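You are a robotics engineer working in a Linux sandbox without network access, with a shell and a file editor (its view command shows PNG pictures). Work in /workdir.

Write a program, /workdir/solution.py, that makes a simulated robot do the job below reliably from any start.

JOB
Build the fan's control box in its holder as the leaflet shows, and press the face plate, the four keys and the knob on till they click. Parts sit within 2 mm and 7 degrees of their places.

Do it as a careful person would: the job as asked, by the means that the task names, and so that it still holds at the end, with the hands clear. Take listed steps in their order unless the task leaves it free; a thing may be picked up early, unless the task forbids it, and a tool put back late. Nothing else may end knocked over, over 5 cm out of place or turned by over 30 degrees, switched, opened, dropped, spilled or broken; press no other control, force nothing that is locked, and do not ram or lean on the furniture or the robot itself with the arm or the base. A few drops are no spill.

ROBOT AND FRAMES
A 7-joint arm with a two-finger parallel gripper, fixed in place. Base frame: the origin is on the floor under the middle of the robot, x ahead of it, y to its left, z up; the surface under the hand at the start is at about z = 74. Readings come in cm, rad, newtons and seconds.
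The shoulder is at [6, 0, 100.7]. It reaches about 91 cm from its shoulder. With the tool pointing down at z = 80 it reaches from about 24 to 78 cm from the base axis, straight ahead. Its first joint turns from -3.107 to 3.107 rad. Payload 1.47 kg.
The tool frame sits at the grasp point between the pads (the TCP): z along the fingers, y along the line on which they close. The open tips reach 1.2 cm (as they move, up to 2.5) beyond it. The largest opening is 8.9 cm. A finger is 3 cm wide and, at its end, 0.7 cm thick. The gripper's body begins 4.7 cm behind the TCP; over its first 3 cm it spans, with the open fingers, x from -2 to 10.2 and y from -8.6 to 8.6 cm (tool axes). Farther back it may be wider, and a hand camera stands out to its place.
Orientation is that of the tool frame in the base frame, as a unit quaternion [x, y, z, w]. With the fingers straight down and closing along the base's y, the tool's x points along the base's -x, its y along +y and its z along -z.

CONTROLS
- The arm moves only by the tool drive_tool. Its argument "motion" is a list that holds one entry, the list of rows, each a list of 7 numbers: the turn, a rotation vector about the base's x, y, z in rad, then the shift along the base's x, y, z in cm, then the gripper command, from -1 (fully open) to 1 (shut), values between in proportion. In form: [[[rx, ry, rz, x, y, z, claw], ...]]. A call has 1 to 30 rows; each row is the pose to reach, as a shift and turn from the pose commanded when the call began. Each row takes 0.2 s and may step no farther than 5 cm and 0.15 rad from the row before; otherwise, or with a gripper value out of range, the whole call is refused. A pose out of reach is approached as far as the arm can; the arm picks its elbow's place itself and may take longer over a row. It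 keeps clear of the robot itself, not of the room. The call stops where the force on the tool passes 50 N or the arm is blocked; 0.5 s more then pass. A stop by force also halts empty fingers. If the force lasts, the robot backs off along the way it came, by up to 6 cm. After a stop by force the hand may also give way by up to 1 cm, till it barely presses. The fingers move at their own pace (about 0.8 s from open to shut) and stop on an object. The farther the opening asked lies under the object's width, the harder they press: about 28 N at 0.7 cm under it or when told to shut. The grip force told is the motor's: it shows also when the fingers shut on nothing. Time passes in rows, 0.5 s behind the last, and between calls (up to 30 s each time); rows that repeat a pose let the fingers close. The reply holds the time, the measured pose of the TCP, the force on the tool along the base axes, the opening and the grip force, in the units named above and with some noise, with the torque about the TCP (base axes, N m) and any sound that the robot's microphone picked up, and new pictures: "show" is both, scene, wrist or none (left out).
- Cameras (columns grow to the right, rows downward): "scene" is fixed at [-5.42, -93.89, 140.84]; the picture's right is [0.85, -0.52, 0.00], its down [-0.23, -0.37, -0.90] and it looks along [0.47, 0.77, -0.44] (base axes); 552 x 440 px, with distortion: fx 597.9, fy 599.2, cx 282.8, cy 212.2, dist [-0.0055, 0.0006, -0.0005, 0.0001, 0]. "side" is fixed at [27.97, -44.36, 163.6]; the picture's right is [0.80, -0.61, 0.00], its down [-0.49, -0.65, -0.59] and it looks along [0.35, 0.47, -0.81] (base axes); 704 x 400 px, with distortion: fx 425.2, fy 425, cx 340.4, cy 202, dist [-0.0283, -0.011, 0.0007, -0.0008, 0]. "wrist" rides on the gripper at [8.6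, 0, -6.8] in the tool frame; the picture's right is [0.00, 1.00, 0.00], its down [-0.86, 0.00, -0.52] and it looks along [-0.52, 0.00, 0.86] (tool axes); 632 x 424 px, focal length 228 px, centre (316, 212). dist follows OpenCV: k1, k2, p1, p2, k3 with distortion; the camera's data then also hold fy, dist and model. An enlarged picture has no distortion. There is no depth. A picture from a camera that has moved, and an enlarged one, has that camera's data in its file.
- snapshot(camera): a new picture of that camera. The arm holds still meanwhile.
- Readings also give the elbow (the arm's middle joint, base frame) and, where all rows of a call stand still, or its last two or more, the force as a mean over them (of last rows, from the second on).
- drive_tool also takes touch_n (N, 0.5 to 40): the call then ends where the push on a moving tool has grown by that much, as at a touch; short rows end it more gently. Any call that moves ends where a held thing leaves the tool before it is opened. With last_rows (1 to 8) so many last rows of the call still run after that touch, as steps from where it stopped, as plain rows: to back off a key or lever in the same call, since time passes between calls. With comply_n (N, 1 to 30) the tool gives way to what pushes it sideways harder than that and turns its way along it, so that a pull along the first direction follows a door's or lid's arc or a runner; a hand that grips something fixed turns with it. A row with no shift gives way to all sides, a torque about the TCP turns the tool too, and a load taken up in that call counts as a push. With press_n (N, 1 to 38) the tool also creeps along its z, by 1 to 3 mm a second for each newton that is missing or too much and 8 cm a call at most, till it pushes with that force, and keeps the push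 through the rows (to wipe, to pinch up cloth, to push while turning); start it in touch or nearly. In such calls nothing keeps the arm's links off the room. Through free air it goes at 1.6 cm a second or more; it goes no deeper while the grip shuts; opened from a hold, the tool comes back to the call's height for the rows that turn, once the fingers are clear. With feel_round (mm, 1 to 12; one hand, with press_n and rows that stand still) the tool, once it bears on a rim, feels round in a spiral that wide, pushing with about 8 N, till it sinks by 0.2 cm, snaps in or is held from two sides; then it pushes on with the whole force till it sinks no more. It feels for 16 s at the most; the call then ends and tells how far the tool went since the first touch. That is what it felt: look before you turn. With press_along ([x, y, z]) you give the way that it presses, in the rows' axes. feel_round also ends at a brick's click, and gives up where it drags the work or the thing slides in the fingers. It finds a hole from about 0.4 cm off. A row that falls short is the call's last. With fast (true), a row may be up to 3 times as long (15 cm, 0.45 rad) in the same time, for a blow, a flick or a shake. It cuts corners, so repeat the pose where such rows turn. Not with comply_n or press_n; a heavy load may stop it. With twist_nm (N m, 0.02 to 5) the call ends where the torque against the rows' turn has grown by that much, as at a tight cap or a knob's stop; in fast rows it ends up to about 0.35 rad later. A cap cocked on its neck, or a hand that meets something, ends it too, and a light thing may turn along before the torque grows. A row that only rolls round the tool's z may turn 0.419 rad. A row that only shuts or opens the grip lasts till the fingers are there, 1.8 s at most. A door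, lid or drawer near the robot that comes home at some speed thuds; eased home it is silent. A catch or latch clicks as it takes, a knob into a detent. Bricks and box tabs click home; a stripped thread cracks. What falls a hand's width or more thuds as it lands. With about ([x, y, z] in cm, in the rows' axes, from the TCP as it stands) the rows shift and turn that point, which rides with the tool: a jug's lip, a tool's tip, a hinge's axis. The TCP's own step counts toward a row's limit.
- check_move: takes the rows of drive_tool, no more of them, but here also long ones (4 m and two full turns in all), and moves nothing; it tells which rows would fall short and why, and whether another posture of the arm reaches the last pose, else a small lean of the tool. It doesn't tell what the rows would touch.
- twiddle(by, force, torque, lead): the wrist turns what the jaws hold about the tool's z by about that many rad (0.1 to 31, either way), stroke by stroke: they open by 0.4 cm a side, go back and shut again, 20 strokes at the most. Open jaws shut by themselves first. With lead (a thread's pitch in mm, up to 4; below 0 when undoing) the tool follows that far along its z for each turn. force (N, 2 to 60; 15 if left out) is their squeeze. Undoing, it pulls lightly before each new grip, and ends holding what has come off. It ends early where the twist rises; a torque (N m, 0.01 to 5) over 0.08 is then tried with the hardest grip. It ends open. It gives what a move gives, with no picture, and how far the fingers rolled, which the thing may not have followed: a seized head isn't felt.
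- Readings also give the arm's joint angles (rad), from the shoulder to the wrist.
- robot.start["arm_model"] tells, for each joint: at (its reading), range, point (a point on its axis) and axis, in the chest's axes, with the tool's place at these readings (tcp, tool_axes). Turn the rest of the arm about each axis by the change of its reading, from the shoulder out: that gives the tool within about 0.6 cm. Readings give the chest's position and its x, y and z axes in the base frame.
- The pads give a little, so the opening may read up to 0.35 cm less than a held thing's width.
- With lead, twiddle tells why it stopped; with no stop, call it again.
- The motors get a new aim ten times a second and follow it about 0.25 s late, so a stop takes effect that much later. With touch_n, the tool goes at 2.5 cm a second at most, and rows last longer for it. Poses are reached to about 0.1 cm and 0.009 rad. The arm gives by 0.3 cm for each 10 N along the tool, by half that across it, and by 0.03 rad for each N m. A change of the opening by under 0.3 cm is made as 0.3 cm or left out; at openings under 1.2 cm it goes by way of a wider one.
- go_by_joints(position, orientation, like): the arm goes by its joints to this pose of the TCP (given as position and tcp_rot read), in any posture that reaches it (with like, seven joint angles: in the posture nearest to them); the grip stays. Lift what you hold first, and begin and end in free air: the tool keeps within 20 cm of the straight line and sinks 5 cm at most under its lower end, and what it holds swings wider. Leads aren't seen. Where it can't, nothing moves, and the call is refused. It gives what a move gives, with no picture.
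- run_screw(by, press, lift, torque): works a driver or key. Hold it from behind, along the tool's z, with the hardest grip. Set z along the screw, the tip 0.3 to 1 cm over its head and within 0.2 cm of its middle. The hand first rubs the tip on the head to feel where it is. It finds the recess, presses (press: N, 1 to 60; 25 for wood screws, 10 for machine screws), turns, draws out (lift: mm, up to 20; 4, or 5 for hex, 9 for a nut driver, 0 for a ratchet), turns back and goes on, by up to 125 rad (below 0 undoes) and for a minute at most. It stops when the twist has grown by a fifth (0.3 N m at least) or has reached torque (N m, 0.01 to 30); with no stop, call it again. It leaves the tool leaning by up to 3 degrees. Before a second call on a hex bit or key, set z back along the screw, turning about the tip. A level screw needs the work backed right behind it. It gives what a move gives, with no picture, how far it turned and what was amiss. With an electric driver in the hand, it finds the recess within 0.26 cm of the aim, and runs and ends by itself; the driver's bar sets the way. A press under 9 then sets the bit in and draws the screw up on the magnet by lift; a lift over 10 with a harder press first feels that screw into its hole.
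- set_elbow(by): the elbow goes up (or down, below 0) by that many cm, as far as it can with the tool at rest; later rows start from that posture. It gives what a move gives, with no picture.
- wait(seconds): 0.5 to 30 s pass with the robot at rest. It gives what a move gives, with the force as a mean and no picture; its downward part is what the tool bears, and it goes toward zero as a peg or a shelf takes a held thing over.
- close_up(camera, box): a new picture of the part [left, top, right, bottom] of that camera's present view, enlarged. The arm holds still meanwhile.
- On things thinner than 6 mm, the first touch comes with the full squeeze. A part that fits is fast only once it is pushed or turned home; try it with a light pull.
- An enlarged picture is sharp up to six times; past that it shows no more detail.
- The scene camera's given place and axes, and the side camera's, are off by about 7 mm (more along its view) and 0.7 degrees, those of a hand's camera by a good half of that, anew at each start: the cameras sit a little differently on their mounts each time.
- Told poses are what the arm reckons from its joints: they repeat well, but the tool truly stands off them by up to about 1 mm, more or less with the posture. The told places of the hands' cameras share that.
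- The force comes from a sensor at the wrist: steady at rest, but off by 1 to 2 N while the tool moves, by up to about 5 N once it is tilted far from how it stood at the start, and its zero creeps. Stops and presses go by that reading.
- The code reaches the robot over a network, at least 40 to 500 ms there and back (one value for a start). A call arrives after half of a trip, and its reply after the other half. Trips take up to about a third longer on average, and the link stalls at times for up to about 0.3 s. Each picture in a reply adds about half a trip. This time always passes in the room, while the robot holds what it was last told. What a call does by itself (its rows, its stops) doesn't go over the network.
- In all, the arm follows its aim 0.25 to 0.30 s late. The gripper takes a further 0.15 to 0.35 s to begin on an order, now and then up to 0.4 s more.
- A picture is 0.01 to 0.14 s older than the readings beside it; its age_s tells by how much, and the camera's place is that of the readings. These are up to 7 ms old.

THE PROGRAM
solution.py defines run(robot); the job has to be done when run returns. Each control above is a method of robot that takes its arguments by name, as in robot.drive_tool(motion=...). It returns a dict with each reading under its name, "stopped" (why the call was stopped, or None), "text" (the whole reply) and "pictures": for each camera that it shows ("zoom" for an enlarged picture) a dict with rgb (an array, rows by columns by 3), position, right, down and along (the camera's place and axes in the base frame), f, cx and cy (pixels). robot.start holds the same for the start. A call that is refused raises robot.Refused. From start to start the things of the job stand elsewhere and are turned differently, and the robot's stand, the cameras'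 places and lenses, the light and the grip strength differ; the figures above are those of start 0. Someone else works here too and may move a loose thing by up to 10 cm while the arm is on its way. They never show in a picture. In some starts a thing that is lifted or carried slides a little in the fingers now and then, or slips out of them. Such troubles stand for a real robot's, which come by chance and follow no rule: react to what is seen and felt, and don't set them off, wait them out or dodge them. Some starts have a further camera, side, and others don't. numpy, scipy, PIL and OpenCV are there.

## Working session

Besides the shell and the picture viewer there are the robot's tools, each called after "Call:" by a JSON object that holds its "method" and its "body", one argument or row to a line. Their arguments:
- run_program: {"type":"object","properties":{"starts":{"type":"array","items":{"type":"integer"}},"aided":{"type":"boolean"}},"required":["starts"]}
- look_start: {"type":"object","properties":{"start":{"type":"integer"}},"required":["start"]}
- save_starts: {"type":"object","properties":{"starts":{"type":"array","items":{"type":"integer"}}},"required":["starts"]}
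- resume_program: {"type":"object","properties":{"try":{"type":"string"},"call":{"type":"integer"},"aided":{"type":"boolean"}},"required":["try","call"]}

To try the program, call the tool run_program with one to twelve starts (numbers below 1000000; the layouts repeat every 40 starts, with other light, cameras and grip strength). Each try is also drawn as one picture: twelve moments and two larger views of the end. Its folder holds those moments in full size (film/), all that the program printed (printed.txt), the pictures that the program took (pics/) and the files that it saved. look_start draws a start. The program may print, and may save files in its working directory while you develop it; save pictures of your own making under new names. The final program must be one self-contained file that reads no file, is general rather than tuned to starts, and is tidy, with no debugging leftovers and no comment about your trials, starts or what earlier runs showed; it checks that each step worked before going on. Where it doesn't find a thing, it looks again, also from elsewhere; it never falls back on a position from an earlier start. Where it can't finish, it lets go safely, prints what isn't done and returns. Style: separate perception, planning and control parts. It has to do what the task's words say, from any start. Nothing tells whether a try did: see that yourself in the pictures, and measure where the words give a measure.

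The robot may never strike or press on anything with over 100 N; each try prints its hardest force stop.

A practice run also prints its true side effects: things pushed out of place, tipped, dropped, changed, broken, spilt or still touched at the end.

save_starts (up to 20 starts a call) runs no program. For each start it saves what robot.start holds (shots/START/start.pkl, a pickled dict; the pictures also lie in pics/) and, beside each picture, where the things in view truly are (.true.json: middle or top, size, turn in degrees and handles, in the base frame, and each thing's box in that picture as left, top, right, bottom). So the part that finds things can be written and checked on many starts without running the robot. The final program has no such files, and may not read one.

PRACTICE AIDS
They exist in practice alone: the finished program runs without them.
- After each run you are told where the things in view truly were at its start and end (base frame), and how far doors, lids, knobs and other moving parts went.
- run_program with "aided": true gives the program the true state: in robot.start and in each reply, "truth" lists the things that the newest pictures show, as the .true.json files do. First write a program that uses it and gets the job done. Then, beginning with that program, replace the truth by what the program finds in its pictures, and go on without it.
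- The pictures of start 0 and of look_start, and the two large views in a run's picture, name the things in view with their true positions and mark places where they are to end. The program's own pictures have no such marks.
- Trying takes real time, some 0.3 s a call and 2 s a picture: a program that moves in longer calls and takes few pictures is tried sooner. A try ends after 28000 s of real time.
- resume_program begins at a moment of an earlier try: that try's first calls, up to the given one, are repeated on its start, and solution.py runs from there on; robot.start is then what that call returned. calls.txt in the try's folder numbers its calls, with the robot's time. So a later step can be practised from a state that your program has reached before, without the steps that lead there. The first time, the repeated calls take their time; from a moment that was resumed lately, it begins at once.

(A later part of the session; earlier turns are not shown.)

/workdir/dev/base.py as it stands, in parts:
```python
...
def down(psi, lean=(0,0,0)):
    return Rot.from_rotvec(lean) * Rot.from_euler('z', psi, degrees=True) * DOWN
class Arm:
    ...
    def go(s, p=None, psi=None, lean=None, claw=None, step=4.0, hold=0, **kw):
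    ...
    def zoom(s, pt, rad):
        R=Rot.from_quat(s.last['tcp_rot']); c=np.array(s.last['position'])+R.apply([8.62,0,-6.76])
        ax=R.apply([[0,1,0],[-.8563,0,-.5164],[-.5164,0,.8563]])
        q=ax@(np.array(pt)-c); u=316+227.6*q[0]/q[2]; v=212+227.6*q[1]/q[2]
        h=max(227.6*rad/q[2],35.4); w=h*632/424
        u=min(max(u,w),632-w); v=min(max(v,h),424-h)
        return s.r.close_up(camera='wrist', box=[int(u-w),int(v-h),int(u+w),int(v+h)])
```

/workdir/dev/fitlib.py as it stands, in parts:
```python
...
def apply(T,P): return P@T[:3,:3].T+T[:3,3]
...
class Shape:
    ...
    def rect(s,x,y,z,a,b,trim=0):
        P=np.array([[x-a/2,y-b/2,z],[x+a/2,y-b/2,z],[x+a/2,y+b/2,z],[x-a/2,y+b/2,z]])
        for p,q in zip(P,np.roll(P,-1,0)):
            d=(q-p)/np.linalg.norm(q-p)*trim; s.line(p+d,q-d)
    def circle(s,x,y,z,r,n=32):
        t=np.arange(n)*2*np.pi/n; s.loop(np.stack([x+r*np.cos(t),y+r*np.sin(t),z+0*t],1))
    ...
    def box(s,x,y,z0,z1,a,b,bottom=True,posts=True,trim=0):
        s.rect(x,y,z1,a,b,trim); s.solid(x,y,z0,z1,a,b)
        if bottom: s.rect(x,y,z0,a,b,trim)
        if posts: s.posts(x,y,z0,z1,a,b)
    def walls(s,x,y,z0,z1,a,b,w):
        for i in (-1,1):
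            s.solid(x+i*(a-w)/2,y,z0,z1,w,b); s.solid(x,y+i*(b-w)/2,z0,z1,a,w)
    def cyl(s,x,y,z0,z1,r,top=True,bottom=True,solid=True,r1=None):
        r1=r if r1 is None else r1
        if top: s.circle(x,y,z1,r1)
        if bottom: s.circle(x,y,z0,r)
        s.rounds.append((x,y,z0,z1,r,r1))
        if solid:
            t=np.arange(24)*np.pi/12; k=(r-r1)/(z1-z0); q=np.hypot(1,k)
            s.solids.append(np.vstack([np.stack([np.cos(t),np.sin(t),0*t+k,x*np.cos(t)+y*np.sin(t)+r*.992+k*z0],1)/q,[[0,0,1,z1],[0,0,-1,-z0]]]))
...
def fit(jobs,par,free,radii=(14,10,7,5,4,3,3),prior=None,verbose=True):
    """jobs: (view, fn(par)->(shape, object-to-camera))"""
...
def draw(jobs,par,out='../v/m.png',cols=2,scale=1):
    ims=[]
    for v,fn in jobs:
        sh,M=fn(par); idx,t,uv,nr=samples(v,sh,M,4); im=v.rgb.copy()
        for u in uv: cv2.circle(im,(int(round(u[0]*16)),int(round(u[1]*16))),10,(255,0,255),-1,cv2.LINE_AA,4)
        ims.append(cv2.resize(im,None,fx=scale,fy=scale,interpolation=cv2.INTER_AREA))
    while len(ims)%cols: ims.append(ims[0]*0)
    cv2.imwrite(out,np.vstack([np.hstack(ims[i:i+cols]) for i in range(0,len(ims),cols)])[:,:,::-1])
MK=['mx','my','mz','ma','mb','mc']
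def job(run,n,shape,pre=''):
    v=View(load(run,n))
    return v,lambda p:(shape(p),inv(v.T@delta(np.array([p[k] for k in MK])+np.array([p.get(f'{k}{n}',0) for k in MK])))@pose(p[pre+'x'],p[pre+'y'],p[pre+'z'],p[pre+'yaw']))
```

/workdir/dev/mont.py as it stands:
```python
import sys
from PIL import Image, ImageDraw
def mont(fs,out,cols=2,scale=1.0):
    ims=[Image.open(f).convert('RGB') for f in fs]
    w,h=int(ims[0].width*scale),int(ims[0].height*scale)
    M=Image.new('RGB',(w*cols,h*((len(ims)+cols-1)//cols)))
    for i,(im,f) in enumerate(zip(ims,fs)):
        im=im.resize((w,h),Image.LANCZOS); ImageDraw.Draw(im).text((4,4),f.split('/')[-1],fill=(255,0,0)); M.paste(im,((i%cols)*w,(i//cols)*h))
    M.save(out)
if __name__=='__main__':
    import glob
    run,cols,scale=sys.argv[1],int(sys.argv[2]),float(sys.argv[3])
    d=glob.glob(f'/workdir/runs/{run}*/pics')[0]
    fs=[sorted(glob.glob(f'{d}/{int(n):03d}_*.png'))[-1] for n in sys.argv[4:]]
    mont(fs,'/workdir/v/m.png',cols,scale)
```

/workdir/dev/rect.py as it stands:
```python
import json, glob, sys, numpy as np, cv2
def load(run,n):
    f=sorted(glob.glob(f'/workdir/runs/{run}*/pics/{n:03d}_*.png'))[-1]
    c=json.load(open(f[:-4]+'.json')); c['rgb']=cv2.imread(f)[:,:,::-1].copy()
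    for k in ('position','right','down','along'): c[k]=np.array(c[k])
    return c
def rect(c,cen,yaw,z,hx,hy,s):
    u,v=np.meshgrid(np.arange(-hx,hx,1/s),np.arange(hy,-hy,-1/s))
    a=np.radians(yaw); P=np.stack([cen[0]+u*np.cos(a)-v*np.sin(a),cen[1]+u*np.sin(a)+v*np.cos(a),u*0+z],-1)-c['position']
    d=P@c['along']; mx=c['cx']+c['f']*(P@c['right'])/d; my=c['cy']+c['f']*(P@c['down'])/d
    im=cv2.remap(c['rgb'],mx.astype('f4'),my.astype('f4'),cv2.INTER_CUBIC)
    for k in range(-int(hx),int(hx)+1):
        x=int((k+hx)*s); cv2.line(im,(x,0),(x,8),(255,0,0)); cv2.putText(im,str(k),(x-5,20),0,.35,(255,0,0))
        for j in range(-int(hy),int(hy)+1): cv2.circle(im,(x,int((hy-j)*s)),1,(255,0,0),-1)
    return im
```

View /workdir/v/m2.png

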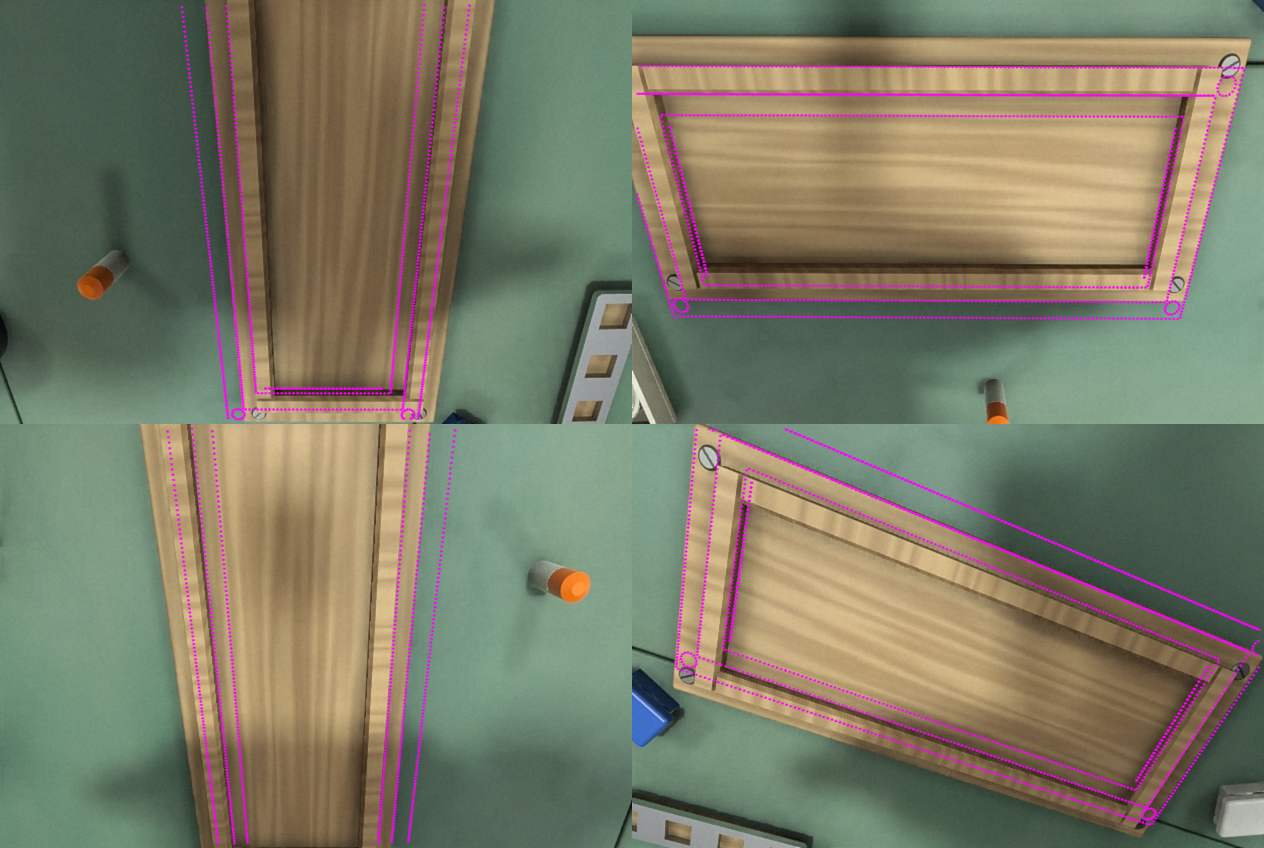

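```bash
cd /workdir/dev; cat > m3.py <<'E'
from m1 import *
import pickle
par=pickle.load(open('case2.pkl','rb'))
def holder(p):
    s=Shape(); s.box(0,0,0,p['h0'],p['L0'],p['W0'])
    s.rect(0,0,p['h1'],p['L1'],p['W1']); s.rect(0,0,p['h0'],p['L1'],p['W1']); s.rect(0,0,p['h1'],p['L2']+2*p['hc'],p['W2']+2*p['hc']); s.rect(0,0,p['h1']-p['hcd'],p['L2'],p['W2']); s.rect(0,0,p['h0'],p['L2'],p['W2'])
    s.walls(0,0,0,p['h1']-p['hcd'],p['L1'],p['W1'],(p['L1']-p['L2'])/2); s.walls(0,0,0,p['h1'],p['L1'],p['W1'],(p['L1']-p['L2'])/2-p['hc'])
    for i in (-1,1):
        for j in (-1,1): s.circle(i*p['sx'],j*p['sy'],p['h0']+.06,p['sr'],16)
    return s
if __name__=='__main__':
    par.update(mx=.12,my=-.085,mz=-.14,ma=-.0053,mb=-.0062,mc=0,yaw=-1.5052,tm=2.38,lm=.6)
    q=dict(hx=61.05,hy=8,hz=74,hyaw=-np.pi/2,h0=.8,L0=21.6,W0=9.4,h1=1.3,L1=19.5,W1=7.7,L2=17.75,W2=5.95,hc=.15,hcd=.2,sx=10.3,sy=4.0,sr=.35); par.update(q)
    JH=[job('006',n,holder,'h') for n in (3,6,8,11)]
    JC=[job('006',n,case) for n in (13,14,15,18,19,20,22,23,24,27,28,29)]
    par=fit(JH,par,['hx','hy','L0','W0','L1','W1','sx','sy'],radii=(12,10,8,5),prior={k:.3 for k in q})
    free=[k for k in par if k not in ('z','H','L','hz','hyaw')]
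    pr={k:.1 for k in free}; pr.update(mx=.4,my=.4,mz=.4,ma=.01,mb=.01,mc=.01)
    par=fit(JH+JC,par,free,radii=(6,5,4,3,3),prior=pr)
    pickle.dump(par,open('case3.pkl','wb'))
    draw([JH[1],JH[3]],par)
E
time python3 m3.py
cat > m4.py <<'E'
from fitlib import *
import pickle
M={k:v for k,v in pickle.load(open('case3.pkl','rb')).items() if k in MK}
ALL=[];PAR={}
def run(name,shape,ids,init,fixed=(),radii=(12,8,6,4,3),xy=(20,14,10,6)):
    p=dict(M,z=74,**init); J=[job('006',n,shape) for n in ids]
    p=fit(J,p,['x','y'],radii=xy,verbose=False); print(name,end=': ')
    p=fit(J,p,[k for k in init if k not in fixed],radii=radii,prior={k:.2 for k in init})
    ALL.append((J[0][0],lambda _,fn=J[0][1],p=p:fn(p)))
def timer(p):
    s=Shape(); s.cyl(0,0,0,p['h0'],p['r0']); s.cyl(0,0,p['h0'],p['h1'],p['r1'],bottom=False); s.cyl(0,0,p['h1'],p['h2'],p['rs']); s.circle(0,0,p['h3'],p['rt']); return s
run('timer',timer,(31,34,36),dict(x=43.85,y=1.9,yaw=0,h0=1.9,r0=2.2,h1=2.2,r1=2.15,h2=4.0,rs=.3,h3=4.1,rt=.2),('yaw',))
def lamp(p):
    s=Shape(); s.cyl(0,0,0,p['h1'],p['r']); s.circle(0,0,p['h0'],p['r']); s.circle(0,0,p['h2'],p['rt']); return s
run('lamp',lamp,(38,41),dict(x=51.65,y=4.9,yaw=0,h0=2.1,r=.45,h1=3.15,h2=3.4,rt=.2),('yaw',))
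def key(p):
    s=Shape(); s.box(0,0,0,p['h0'],p['a0'],p['b0']); s.box(0,0,p['h0'],p['h1'],p['a'],p['b'],trim=.2,posts=False); return s
run('key',key,(43,46,48),dict(x=52.85,y=-30.1,yaw=np.radians(-52),h0=.8,a0=1.8,b0=1.8,h1=1.45,a=1.95,b=2.55),radii=(16,12,8,6,4,3))
def latch(p):
    s=Shape(); s.box(0,0,p['z0'],p['z1'],p['a'],p['b'],trim=.2,posts=False)
    for i in range(4): s.rect((i-1.5)*p['pitch'],0,p['z1'],p['ha'],p['hb'])
    return s
run('latch',latch,(70,72),dict(x=72.55,y=-.7,yaw=np.radians(-89),z0=.9,z1=1.3,a=9.2,b=2,pitch=2.4,ha=1.3,hb=1.2))
def knob(p):
    s=Shape(); s.cyl(0,0,0,p['h0'],p['r']); s.circle(0,0,p['h1'],p['rt']); return s
run('knob',knob,(76,78),dict(x=75.3,y=11.1,yaw=0,h0=1.45,r=1.5,h1=1.6,rt=1.33),('yaw',),xy=(50,40,30,20,14,10),radii=(16,12,8,6,4,3))
def plate(p):
    s=Shape(); s.box(0,0,0,p['h'],p['a'],p['b'],trim=.2,posts=False)
    for i in range(4): s.rect(p['s0']+i*2.4,0,p['h'],p['ha'],p['hb'])
    s.circle(p['lx'],0,p['h'],p['lr']); s.circle(p['tx'],0,p['h'],p['tr']); return s
run('plate',plate,(91,82,83,84,87,88,89,92,93),dict(x=69.25,y=36.8,yaw=np.radians(-83),h=1.7,a=17.6,b=5.8,s0=-6.6,ha=1.16,hb=1.16,lx=2.5,lr=.53,tx=5.8,tr=.38))
def rack(p):
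    s=Shape(); s.box(p['ox'],0,0,p['h'],p['a'],p['b'])
    for i in range(3): s.box(-13.3+3*i,0,p['h'],p['ct'],p['ca'],p['cb'],bottom=False)
    s.box(0,0,p['h'],p['rt'],p['ra'],p['rb'],bottom=False); return s
run('rack',rack,(55,51,52,53,56,57,60,61,62,64,65,66),dict(x=63.55,y=-22.3,yaw=-np.pi/2,ox=-4.9,h=1.2,a=20.2,b=2,ct=2.7,ca=1.2,cb=.42,rt=2.7,ra=8.8,rb=.35))
draw(ALL,{},'../v/m2.png',3,.75)
E
time python3 m4.py
```

```text
inliers 0.52 med 0.91 hx=61.0331 hy=8.0094 L0=21.7340 W0=9.1854 L1=19.8201 W1=7.5719 sx=10.3252 sy=3.8285
inliers 0.76 med 0.37 x=51.9076 y=29.6609 yaw=-1.5034 W=5.8058 w=0.2731 fl=0.3452 s0=-6.5848 pitch=2.4006 sh=1.5959 so=1.5621 si=1.0670 c=0.1027 cd=0.1423 cy=-1.8028 ch=1.2893 coa=1.6825 cob=0.9826 cia=1.2668 cib=0.5687 rx=-3.0384 ry=1.7468 rh=0.9928 roa=9.4539 rob=0.8901 ria=9.0410 rib=0.4822 lx=2.5230 lh=1.4081 lo=0.7178 lm=0.5763 li=0.4958 tx=5.8284 th=1.0708 to=2.5325 tm=2.3611 ti=2.2627 mx=0.0322 my=-0.0120 mz=-0.1434 ma=-0.0004 mb=-0.0017 mc=-0.0004 hx=61.0643 hy=7.9708 h0=0.8341 L0=21.6758(±0.01) W0=9.1871 h1=1.6940 L1=19.4368(±0.01) W1=7.5525 L2=17.5102(±0.02) W2=6.1251(±0.02) hc=0.0583 hcd=0.3315(±0.03) sx=10.2830 sy=3.8187 sr=0.3762
timer: inliers 0.73 med 0.48 x=43.8327 y=1.9140 h0=1.9212 r0=2.1848 h1=2.2663 r1=2.1961 h2=3.9818 rs=0.2986 h3=4.1187 rt=0.2184
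lamp: inliers 0.62 med 0.64 x=51.6912 y=4.8818 h0=2.0113(±0.01) r=0.4557 h1=3.1308 h2=3.3582 rt=0.2106
key: inliers 0.65 med 0.30 x=52.7937 y=-30.1075 yaw=-0.9078 h0=0.7564 a0=1.9151 b0=1.9781 h1=1.3711 a=1.8856 b=2.5800
latch: inliers 0.90 med 0.18 x=72.5914 y=-0.6098 yaw=-1.5506 z0=1.0718 z1=1.0726 a=9.4147 b=2.0406 pitch=2.4316 ha=1.2708 hb=1.1800
knob: inliers 0.32 med 0.92 x=75.4111 y=11.0758 h0=1.3233 r=1.5072 h1=1.5432(±0.01) rt=1.3471
plate: inliers 0.71 med 0.48 x=69.2447 y=36.8009 yaw=-1.4536 h=1.6055 a=17.6363 b=5.8504 s0=-6.5738 ha=1.1443 hb=1.1662 lx=2.5296 lr=0.5081 tx=5.8341 tr=0.3758
rack: inliers 0.61 med 0.49 x=63.5406 y=-22.3370 yaw=-1.5715 ox=-4.9328 h=0.9809 a=20.3614(±0.01) b=1.9194 ct=2.6537 ca=1.1629 cb=0.4114 rt=2.6379 ra=8.7947 rb=0.2917
real	0m10.322s
user	0m11.099s
sys	0m0.189s

real	0m2.852s
user	0m2.782s
sys	0m0.190s
```

View /workdir/v/m2.png

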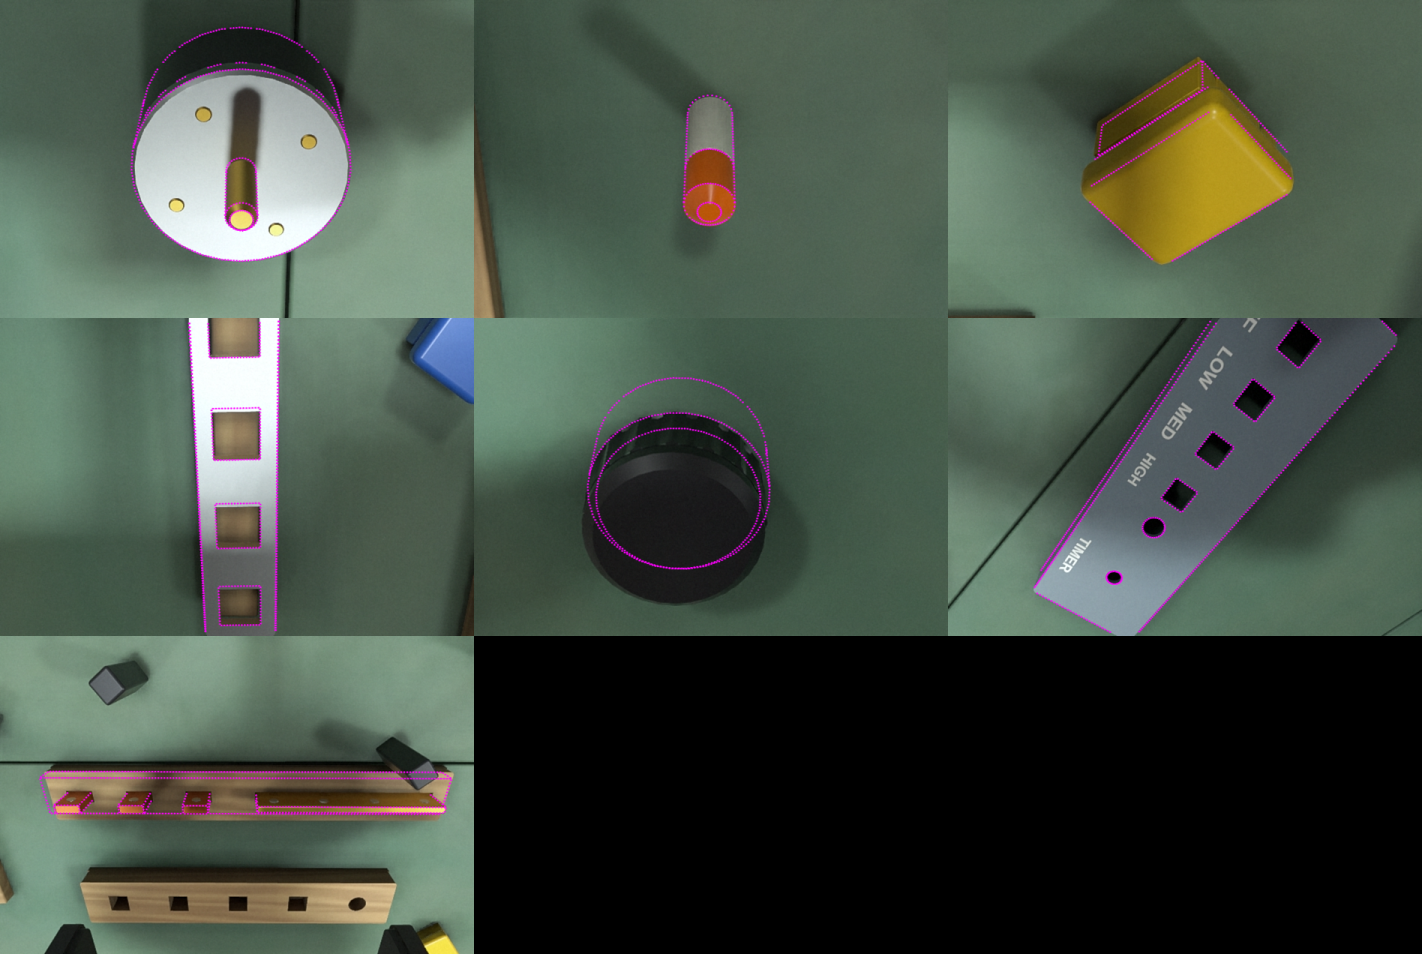

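```bash
cd /workdir
cat dev/base.py - > solution.py <<'E'
def run(robot):
    a = Arm(robot)
    def visit(name, pt, rad, psi, tilt, dist):
        # camera 'dist' from pt, tool leaning so that the camera looks flatter
        R0=down(psi); lean=R0.apply([0,1,0])*np.radians(-tilt)
        R=down(psi,lean); axis=R.apply([-.30,0,.954])
        p=np.array(pt)-axis*dist-R.apply([8.62,0,-6.76])
        a.go([a.p[0],a.p[1],max(a.p[2],p[2])]); r=a.go(p,psi,lean,hold=1)
        print(name,psi,r['position'], np.round(a.p,2))
        a.zoom(pt,rad)
    a.go([50,10,95],270)
    visit('holder',[61,8,75],6,270,35,30)
    visit('holder',[61,8,75],8,180,0,30)
    visit('holder',[61,16,75],3.5,180,0,22)
    visit('holder',[61,0,75],3.5,180,0,22)
    visit('holder',[61,0,75],3.5,100,20,22)
    visit('holder',[61,16,75],3.5,340,20,22)
    visit('knob',[75.5,12,75],2.5,350,30,26)
    visit('knob',[75.5,12,75],2.5,300,30,26)
    visit('plate',[69.2,36.8,75],4,350,35,30)
    visit('key',[62.6,22.6,75],2,340,40,34)
    a.go([55,0,95],90,[0,0,0])
    visit('block',[72.5,-.7,75],4,20,40,34)
    visit('block',[72.5,-.7,75],4,70,40,34)
    visit('racks',[60,-17,75],8,10,35,30)
    visit('racks',[60,-17,75],8,90,35,30)
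    visit('racks',[60,-17,75],9,180,0,28)
    visit('stem',[68.9,-12.3,76],3,30,10,22)
    visit('stem',[68.9,-12.3,76],3,90,20,22)
    a.go([50,5,105],30,[0,0,0],hold=1,show='both')
    a.go([50,15,105],90,[0,0,0],hold=1,show='both')
    a.go([45,-30,110],90,[0,0,0])
    sc=robot.start['pictures']['scene']
    def shot():
        q=np.array(a.last['position'])+[0,0,3]-sc['position']; d=q@sc['along']; u=sc['cx']+sc['f']*(q@sc['right'])/d; v=sc['cy']+sc['f']*(q@sc['down'])/d; h=sc['f']*9/d
        robot.close_up(camera='scene',box=[int(u-h*1.25),int(v-h),int(u+h*1.25),int(v+h)])
    a.go([25,-45,128],60)
    for c in (-1,-.6,-.2,.2,.5,.7,.85,1):
        r=a.go(claw=c,hold=5,show='wrist'); print(c,r['finger_gap'],r['grip_force'],r['time']); 
        robot.close_up(camera='wrist',box=[316-int(12+r['finger_gap']*12)-50,190,316+int(12+r['finger_gap']*12)+50,330])
        if c in (-1,.2,.7,1): shot()
    a.go(psi=150,claw=.7,hold=4); shot()
E
```

```text
(no output)
```

Call:
{"method": "run_program", "body": {
  "starts": [0],
  "aided": true
}}

```text
start 0: the program crashed; ended at 97 s after 62 calls; force stops 0; side effects: none; picture: runs/007_start0/film.png
truly, at the start (base frame, cm): cream switch case middle [51.8, 29.6, 74.8], turned -86.0 degrees; black key stem middle [78.7, -6.0, 76.0], turned -19.0 degrees; black key stem middle [68.9, -12.3, 76.0], turned -54.0 degrees; black key stem middle [65.6, -24.5, 76.0], turned 41.0 degrees; black key stem middle [70.2, -28.1, 76.0], turned 124.0 degrees; orange pilot lamp middle [51.6, 4.9, 75.7], turned 81.0 degrees; steel latch bar middle [72.5, -0.7, 75.1], turned -89.0 degrees; copper speed contact middle [63.5, -9.0, 75.5], turned -90.0 degrees; copper speed contact middle [63.5, -12.0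, 75.5], turned -90.0 degrees; copper speed contact middle [63.5, -15.0, 75.5], turned -90.0 degrees; brass contact rail middle [63.5, -22.3, 75.5], turned -90.0 degrees; clockwork timer middle [43.8, 1.9, 76.1], turned 119.0 degrees; grey face plate middle [69.2, 36.8, 74.8], turned -83.0 degrees; red push key middle [63.6, -32.7, 74.7], turned -129.0 degrees; white push key middle [62.6, 22.6, 74.7], turned -154.0 degrees; yellow push key middle [52.8, -30.1, 74.7], turned -52.0 degrees
truly, at the end (base frame, cm): cream switch case middle [51.8, 29.6, 74.8], turned -86.0 degrees; black key stem middle [78.7, -6.0, 76.0], turned -19.0 degrees; black key stem middle [68.9, -12.3, 76.0], turned -54.0 degrees; black key stem middle [65.6, -24.5, 76.0], turned 41.0 degrees; black key stem middle [70.2, -28.1, 76.0], turned 124.0 degrees; orange pilot lamp middle [51.6, 4.9, 75.7], turned 81.0 degrees; steel latch bar middle [72.5, -0.7, 75.1], turned -89.0 degrees; copper speed contact middle [63.5, -9.0, 75.5], turned -90.0 degrees; copper speed contact middle [63.5, -12.0, 75.5], turned -90.0 degrees; copper speed contact middle [63.5, -15.0, 75.5], turned -90.0 degrees; brass contact rail middle [63.5, -22.3, 75.5], turned -90.0 degrees; clockwork timer middle [43.8, 1.9, 76.1], turned 119.0 degrees; grey face plate middle [69.2, 36.8, 74.8], turned -83.0 degrees; red push key middle [63.6, -32.7, 74.7], turned -129.0 degrees; white push key middle [62.6, 22.6, 74.7], turned -154.0 degrees; yellow push key middle [52.8, -30.1, 74.7], turned -52.0 degrees
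holder 270 [61.03, 20.84, 92.66] [61.   20.85 92.69]
holder 180 [61.37, 8.0, 96.89] [61.38  8.   96.86]
holder 180 [58.97, 16.01, 89.21] [58.98 16.   89.23]
holder 180 [58.95, 0.02, 89.18] [58.98  0.   89.23]
holder 100 [61.5, -2.89, 89.03] [61.52 -2.92 89.06]
holder 340 [58.25, 17.02, 89.03] [58.21 17.02 89.06]
knob 350 [67.31, 13.39, 91.06] [67.31 13.44 91.04]
knob 300 [71.36, 19.18, 91.01] [71.34 19.2  91.04]
plate 350 [56.54, 39.05, 92.66] [56.55 39.03 92.69]
key 340 [45.96, 28.69, 93.64] [45.95 28.66 93.65]
block 20 [55.79, -6.79, 93.7] [55.85 -6.76 93.65]
block 70 [66.46, -17.34, 93.67] [ 66.44 -17.35  93.65]
racks 10 [47.33, -19.25, 92.71] [ 47.35 -19.23  92.69]
racks 90 [59.95, -29.82, 92.71] [ 60.   -29.85  92.69]
racks 180 [59.72, -17.03, 94.97] [ 59.78 -17.    94.95]
stem 30 [68.48, -12.55, 90.35] [ 68.48 -12.54  90.36]
stem 90 [68.86, -15.31, 90.08] [ 68.9  -15.27  90.06]
-1 8.89 0.1 97.1
Traceback (most recent call last):
  File "solution.py", line 79, in run
    if c in (-1,.2,.7,1): shot()
                          ~~~~^^
  File "solution.py", line 74, in shot
    robot.close_up(camera='scene',box=[int(u-h*1.25),int(v-h),int(u+h*1.25),int(v+h)])
    ~~~~~~~~~~~~~~^^^^^^^^^^^^^^^^^^^^^^^^^^^^^^^^^^^^^^^^^^^^^^^^^^^^^^^^^^^^^^^^^^^^
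Refused: -42 is not a number from 0 to 440
```

```bash
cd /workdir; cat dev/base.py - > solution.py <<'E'
def run(robot):
    a = Arm(robot)
    sc=robot.start['pictures']['scene']
    def shot():
        q=np.array(a.last['position'])+[0,0,3]-sc['position']; d=q@sc['along']; u=sc['cx']+sc['f']*(q@sc['right'])/d; v=sc['cy']+sc['f']*(q@sc['down'])/d; h=sc['f']*8/d
        robot.close_up(camera='scene',box=[int(u-h*1.25),int(v-h),int(u+h*1.25),int(v+h)])
    a.go([45,0,105],238)
    a.go([30,-36,105],238)
    for c in (-1,-.6,-.2,.2,.5,.7,.85,1):
        r=a.go(claw=c,hold=5); print(c,r['finger_gap'],r['grip_force'],r['time']); 
        robot.close_up(camera='wrist',box=[316-int(12+r['finger_gap']*12)-50,190,316+int(12+r['finger_gap']*12)+50,330])
        if c in (-1,.2,.7,1): shot()
    a.go(psi=148,claw=.7,hold=4); shot()
    a.go([42,-15,80],90)
    for c in (-1,-.6,-.2,.2,.5,.7,1):
        a.go([42,-15,78],claw=c,hold=4)
        r=a.go([42,-15,74.5],step=.15,touch_n=3)
        r2=robot.wait(seconds=0.5)
        print(c,r['finger_gap'],r['position'],r['force'],r2['position'],r2['force'],r['time'])
        a.p=np.array([42,-15,r['position'][2]])
    print(r['text'])
    a.go([42,-15,80],claw=.7,hold=3)
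    for d in ([.03,0,0],[.03,0,0],[.03,0,0],[0,.05,0],[0,.05,0],[0,-.1,0],[0,0,-.05],[0,0,-.05],[.2,0,0],[-.2,0,0],[0,0,-2],[0,0,2]):
        r=a.go(a.p+d,show='wrist'); print(np.round(a.p,2),r['position'],r['tcp_rot'],r['pictures']['wrist']['position'],r['force'],r['time'])
    for c in (.75,.78,.8,.85,.88,.9,.85,.8,.7):
        r=a.go(claw=c); print(c,r['finger_gap'],r['time'])
    print(robot.check_move(motion=[[[0,0,0,45,0,0,.7]]]))
E
```

```text
(no output)
```

Call:
{"method": "run_program", "body": {
  "starts": [0],
  "aided": true
}}

```text
start 0: the program ran to its end; ended at 99 s after 69 calls; force stops 0; side effects: none; picture: runs/008_start0/film.png
truly, at the start (base frame, cm): cream switch case middle [51.8, 29.6, 74.8], turned -86.0 degrees; black key stem middle [78.7, -6.0, 76.0], turned -19.0 degrees; black key stem middle [68.9, -12.3, 76.0], turned -54.0 degrees; black key stem middle [65.6, -24.5, 76.0], turned 41.0 degrees; black key stem middle [70.2, -28.1, 76.0], turned 124.0 degrees; orange pilot lamp middle [51.6, 4.9, 75.7], turned 81.0 degrees; steel latch bar middle [72.5, -0.7, 75.1], turned -89.0 degrees; copper speed contact middle [63.5, -9.0, 75.5], turned -90.0 degrees; copper speed contact middle [63.5, -12.0, 75.5], turned -90.0 degrees; copper speed contact middle [63.5, -15.0, 75.5], turned -90.0 degrees; brass contact rail middle [63.5, -22.3, 75.5], turned -90.0 degrees; clockwork timer middle [43.8, 1.9, 76.1], turned 119.0 degrees; grey face plate middle [69.2, 36.8, 74.8], turned -83.0 degrees; red push key middle [63.6, -32.7, 74.7], turned -129.0 degrees; white push key middle [62.6, 22.6, 74.7], turned -154.0 degrees; yellow push key middle [52.8, -30.1, 74.7], turned -52.0 degrees
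truly, at the end (base frame, cm): cream switch case middle [51.8, 29.6, 74.8], turned -86.0 degrees; black key stem middle [78.7, -6.0, 76.0], turned -19.0 degrees; black key stem middle [68.9, -12.3, 76.0], turned -54.0 degrees; black key stem middle [65.6, -24.5, 76.0], turned 41.0 degrees; black key stem middle [70.2, -28.1, 76.0], turned 124.0 degrees; orange pilot lamp middle [51.6, 4.9, 75.7], turned 81.0 degrees; steel latch bar middle [72.5, -0.7, 75.1], turned -89.0 degrees; copper speed contact middle [63.5, -9.0, 75.5], turned -90.0 degrees; copper speed contact middle [63.5, -12.0, 75.5], turned -90.0 degrees; copper speed contact middle [63.5, -15.0, 75.5], turned -90.0 degrees; brass contact rail middle [63.5, -22.3, 75.5], turned -90.0 degrees; clockwork timer middle [43.8, 1.9, 76.1], turned 119.0 degrees; grey face plate middle [69.2, 36.8, 74.8], turned -83.0 degrees; red push key middle [63.6, -32.7, 74.7], turned -129.0 degrees; white push key middle [62.6, 22.6, 74.7], turned -154.0 degrees; yellow push key middle [52.8, -30.1, 74.7], turned -52.0 degrees
: row 1 (row 1: the arm is stretched; short by 10.3 cm and 0.0 rad; no clear posture reaches the last pose from here)', 'would fall short': 'row 1 (row 1: the arm is stretched; short by 10.3 cm and 0.0 rad; no clear posture reaches the last pose from here)', 'truth': [{'name': 'cream switch case', 'centre': [51.8, 29.6, 74.8], 'size': [17.6, 5.8, 1.6], 'yaw': -86.0, 'tilt': 0, 'foot_top_z': [74.0, 75.6]}, {'name': 'black key stem', 'centre': [78.7, -6.0, 76.0], 'size': [1.0, 1.0, 4.0], 'yaw': -19.0, 'tilt': 0, 'foot_top_z': [74.0, 78.0]}, {'name': 'black key stem', 'centre': [68.9, -12.3, 76.0], 'size': [1.0, 1.0, 4.0], 'yaw': -54.0, 'tilt': 0, 'foot_top_z': [74.0, 78.0]}, {'name': 'black key stem',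 'centre': [65.6, -24.5, 76.0], 'size': [1.0, 1.0, 4.0], 'yaw': 41.0, 'tilt': 0, 'foot_top_z': [74.0, 78.0]}, {'name': 'black key stem', 'centre': [70.2, -28.1, 76.0], 'size': [1.0, 1.0, 4.0], 'yaw': 124.0, 'tilt': 0, 'foot_top_z': [74.0, 78.0]}, {'name': 'orange pilot lamp', 'centre': [51.6, 4.9, 75.7], 'size': [0.9, 0.9, 3.4], 'yaw': 81.0, 'tilt': 0, 'foot_top_z': [74.0, 77.4]}, {'name': 'steel latch bar', 'centre': [72.5, -0.7, 75.1], 'size': [9.2, 2.0, 0.4], 'yaw': -89.0, 'tilt': 0, 'foot_top_z': [74.9, 75.3]}, {'name': 'copper speed contact', 'centre': [63.5, -9.0, 75.5], 'size': [1.2, 0.5, 2.3], 'yaw': -90.0, 'tilt': 0, 'foot_top_z': [74.4, 76.7]}, {'name': 'copper speed contact', 'centre': [63.5, -12.0, 75.5], 'size': [1.2, 0.5, 2.3], 'yaw': -90.0, 'tilt': 0, 'foot_top_z': [74.4, 76.7]}, {'name': 'copper speed contact', 'centre': [63.5, -15.0, 75.5], 'size': [1.2, 0.5, 2.3], 'yaw': -90.0, 'tilt': 0, 'foot_top_z': [74.4, 76.7]}, {'name': 'brass contact rail', 'centre': [63.5, -22.3, 75.5], 'size': [8.8, 0.4, 2.3], 'yaw': -90.0, 'tilt': 0, 'foot_top_z': [74.4, 76.7]}, {'name': 'clockwork timer', 'centre': [43.8, 1.9, 76.1], 'size': [4.4, 4.4, 4.1], 'yaw': 119.0, 'tilt': 0, 'foot_top_z': [74.0, 78.1]}, {'name': 'grey face plate', 'centre': [69.2, 36.8, 74.8], 'size': [17.6, 5.8, 1.7], 'yaw': -83.0, 'tilt': 0, 'foot_top_z': [74.0, 75.7]}, {'name': 'red push key', 'centre': [63.6, -32.7, 74.7], 'size': [2.0, 2.6, 1.5], 'yaw': -129.0, 'tilt': 0, 'foot_top_z': [74.0, 75.5]}, {'name': 'white push key', 'centre': [62.6, 22.6, 74.7], 'size': [2.0, 2.6, 1.5], 'yaw': -154.0, 'tilt': 0, 'foot_top_z': [74.0, 75.5]}, {'name': 'yellow push key', 'centre': [52.8, -30.1, 74.7], 'size': [2.0, 2.6, 1.5], 'yaw': -52.0, 'tilt': 0, 'foot_top_z': [74.0, 75.5]}], 'pictures': {}}
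```

```bash
cd /workdir; ls runs/007_start0/pics | grep png | tr '\n' ' '; echo;  ls runs/008_start0/pics | grep png | tr '\n' ' '; head -20 runs/008_start0/printed.txt
```

```text
000_scene.png 000_side.png 000_wrist.png 005_zoom.png 009_zoom.png 012_zoom.png 016_zoom.png 019_zoom.png 025_zoom.png 028_zoom.png 032_zoom.png 035_zoom.png 039_zoom.png 045_zoom.png 049_zoom.png 053_zoom.png 056_zoom.png 061_zoom.png 065_zoom.png 068_zoom.png 069_scene.png 069_wrist.png 070_scene.png 070_wrist.png 074_wrist.png 075_zoom.png 
000_scene.png 000_side.png 000_wrist.png 005_zoom.png 006_zoom.png 008_zoom.png 011_zoom.png 013_zoom.png 014_zoom.png 017_zoom.png 019_zoom.png 020_zoom.png 022_zoom.png 025_zoom.png 026_zoom.png 028_zoom.png 060_wrist.png 061_wrist.png 062_wrist.png 064_wrist.png 065_wrist.png 066_wrist.png 067_wrist.png 068_wrist.png 069_wrist.png 071_wrist.png 072_wrist.png 073_wrist.png -1 8.89 0.0 8.3
-0.6 7.07 0.1 11.0
-0.2 5.28 0.0 13.3
0.2 3.61 0.0 15.9
0.5 2.2 0.1 18.4
0.7 1.29 0.1 20.8
0.85 0.61 0.0 23.2
1 0.0 21.8 25.6
STOP stopped in row 20: the force on the tool changed by as much as was asked; the commanded pose now lies on the row's line, as far along as the tool got
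-1 8.89 [41.98, -14.95, 75.22] [-0.2, 0.0, 0.2] [41.98, -14.95, 75.22] [-0.2, -0.1, 0.2] 38.9
STOP stopped in row 17: the force on the tool changed by as much as was asked; the commanded pose now lies on the row's line, as far along as the tool got
-0.6 7.07 [41.98, -14.99, 75.83] [0.0, 0.0, 0.3] [41.98, -14.99, 75.83] [-0.3, -0.1, 0.2] 45.5
STOP stopped in row 15: the force on the tool changed by as much as was asked; the commanded pose now lies on the row's line, as far along as the tool got
-0.2 5.36 [42.05, -14.99, 76.23] [-0.4, -0.1, 0.6] [42.05, -14.99, 76.23] [-0.2, 0.1, 0.7] 51.8
STOP stopped in row 13: the force on the tool changed by as much as was asked; the commanded pose now lies on the row's line, as far along as the tool got
0.2 3.57 [42.0, -15.0, 76.46] [-0.3, 0.4, 0.1] [41.99, -15.0, 76.46] [-0.4, 0.5, 0.1] 57.7
STOP stopped in row 12: the force on the tool changed by as much as was asked; the commanded pose now lies on the row's line, as far along as the tool got
0.5 2.17 [41.97, -14.99, 76.5] [-0.6, 0.5, 0.5] [41.98, -14.99, 76.5] [-0.6, 0.4, 0.1] 63.4
STOP stopped in row 12: the force on the tool changed by as much as was asked; the commanded pose now lies on the row's line, as far along as the tool got
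0.7 1.37 [42.0, -15.01, 76.53] [-0.5, 0.2, 0.1] [42.0, -15.01, 76.53] [-0.4, 0.2, 0.2] 69.2
```

```bash
cd /workdir; sed -n 21,62p runs/008_start0/printed.txt | cut -c1-260; python3 dev/mont.py 008 3 0.8 6 14 20 26 28 19 5 13 25
```

```text
STOP stopped in row 13: the force on the tool changed by as much as was asked; the commanded pose now lies on the row's line, as far along as the tool got
1 0.0 [41.97, -15.01, 76.44] [-0.2, 0.3, -0.1] [41.96, -15.01, 76.44] [-0.3, 0.1, -0.2] 75.1
time: 75.1
position: [41.97, -15.01, 76.44]
tcp_rot: [0.708, -0.706, 0.0, 0.0]
force: [-0.2, 0.3, -0.1]
torque: [-0.05, -0.04, -0.01]
finger_gap: 0.0
grip_force: 22.5
joint angles: [0.223, 0.192, -0.585, 2.539, 0.243, 0.452, 0.998]
elbow: [16.3, -0.59, 128.61]
joints allow a turn about the tool's z of: [2.618, -4.189]
chest position: [-0.01, -0.0, 100.72]
chest axes: [[1.0, 0.0, 0.0], [0.0, 1.0, 0.0], [0.0, 0.0, 1.0]]
stopped in row 13: the force on the tool changed by as much as was asked; the commanded pose now lies on the row's line, as far along as the tool got
[ 42.03 -15.    80.  ] [41.99, -14.98, 79.94] [0.708, -0.706, 0.0, 0.0] [ 42.05 -23.61  86.72] [-0.6, 0.4, 0.0] 78.4
[ 42.06 -15.    80.  ] [41.99, -14.98, 79.94] [0.708, -0.706, 0.0, 0.0] [ 42.05 -23.61  86.72] [-0.3, 0.5, 0.0] 79.3
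[ 42.09 -15.    80.  ] [42.1, -15.01, 79.95] [0.708, -0.706, 0.0, 0.0] [ 42.11 -23.68  86.73] [-0.4, 0.4, -0.1] 80.2
[ 42.09 -14.95  80.  ] [42.12, -14.95, 79.96] [0.708, -0.706, 0.0, 0.0] [ 42.19 -23.6   86.7 ] [-0.5, 0.4, -0.2] 81.1
[ 42.09 -14.9   80.  ] [42.06, -14.89, 79.93] [0.708, -0.706, 0.0, 0.0] [ 42.1  -23.53  86.72] [-0.5, 0.4, -0.2] 81.9
[ 42.09 -15.    80.  ] [42.1, -15.03, 79.96] [0.708, -0.706, 0.0, 0.0] [ 42.13 -23.71  86.75] [-0.3, 0.3, -0.1] 82.8
[ 42.09 -15.    79.95] [42.09, -15.02, 79.95] [0.708, -0.706, 0.0, 0.0] [ 42.12 -23.71  86.74] [-0.5, 0.1, -0.1] 83.7
[ 42.09 -15.    79.9 ] [42.09, -15.03, 79.88] [0.708, -0.706, 0.0, 0.0] [ 42.12 -23.68  86.62] [-0.3, 0.4, 0.0] 84.5
[ 42.29 -15.    79.9 ] [42.25, -14.99, 79.87] [0.708, -0.706, 0.001, 0.001] [ 42.28 -23.65  86.62] [-0.7, 0.4, -0.3] 85.4
[ 42.09 -15.    79.9 ] [42.08, -15.05, 79.83] [0.707, -0.707, 0.0, 0.0] [ 42.1  -23.68  86.61] [-0.3, 0.6, -0.3] 86.3
[ 42.09 -15.    77.9 ] [42.04, -15.0, 77.86] [0.707, -0.707, 0.0, 0.0] [ 42.09 -23.68  84.64] [-0.5, 0.2, 0.0] 87.3
[ 42.09 -15.    79.9 ] [42.01, -14.99, 79.88] [0.708, -0.706, 0.001, 0.001] [ 42.06 -23.63  86.63] [-0.5, 0.2, -0.1] 88.2
0.75 1.06 89.7
0.78 0.99 91.4
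0.8 0.99 92.2
0.85 0.61 93.7
0.88 0.61 94.5
0.9 0.61 95.3
0.85 0.61 96.2
0.8 0.84 97.5
0.7 1.33 98.7
{'stopped': None, 'text': 'would fall short: row 1 (row 1: the arm is stretched; short by 10.3 cm and 0.0 rad; no clear posture reaches the last pose from here)', 'would fall short': 'row 1 (row 1: the arm is stretched; short by 10.3 cm and 0.0 rad; no clear p
```

View /workdir/v/m.png

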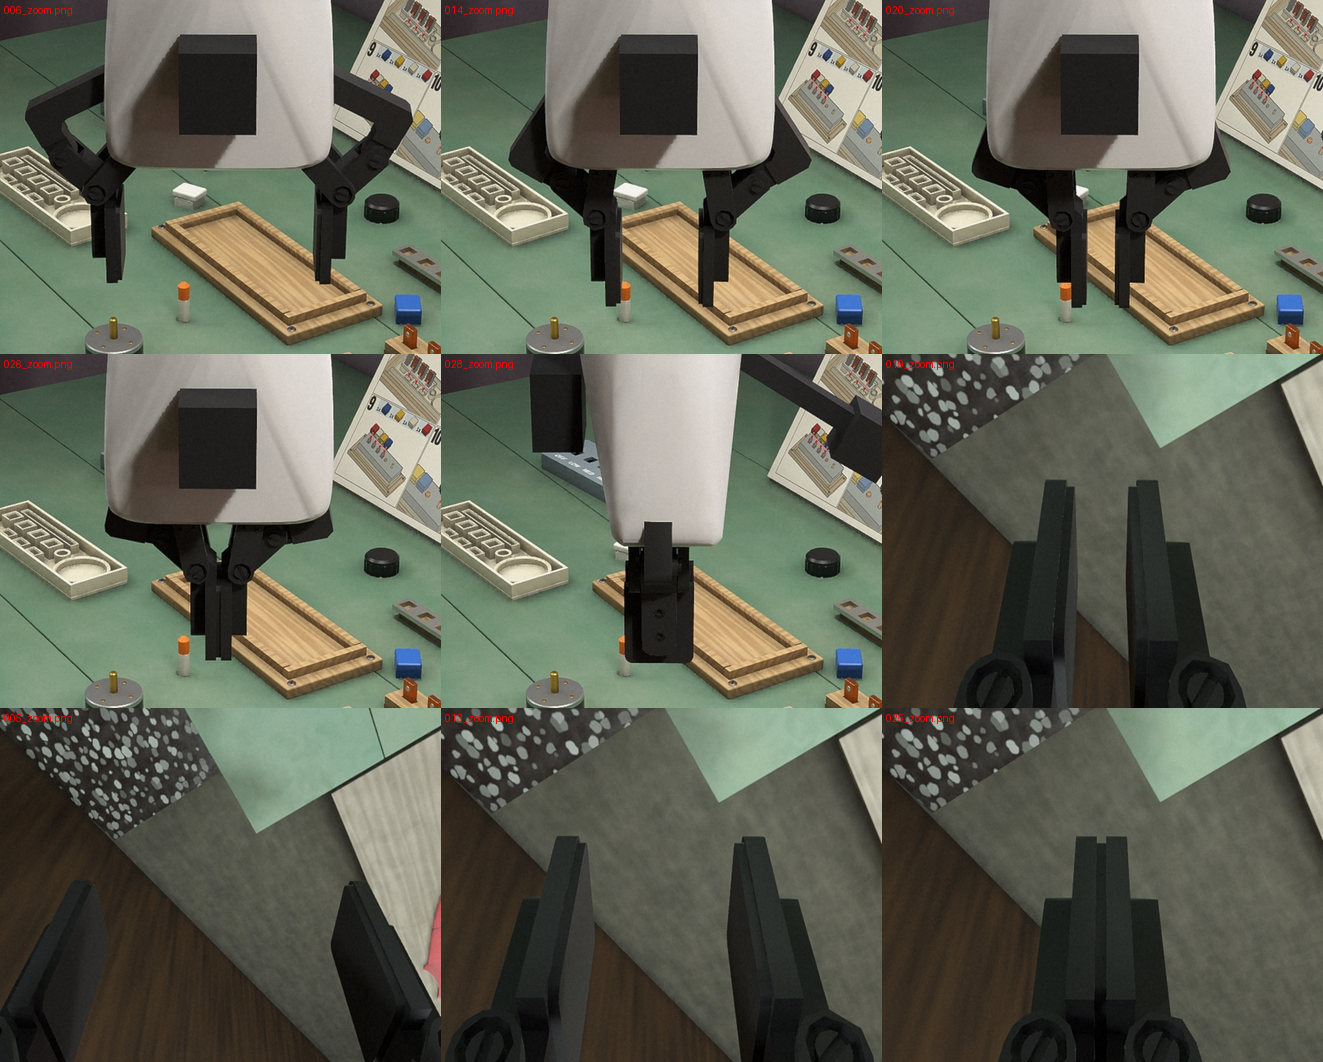

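```bash
cd /workdir
python3 dev/mont.py 007 3 0.7 5 9 12 19 28 35 39 45 49 53 56 61 65 68 69
```

```text
(no output)
```

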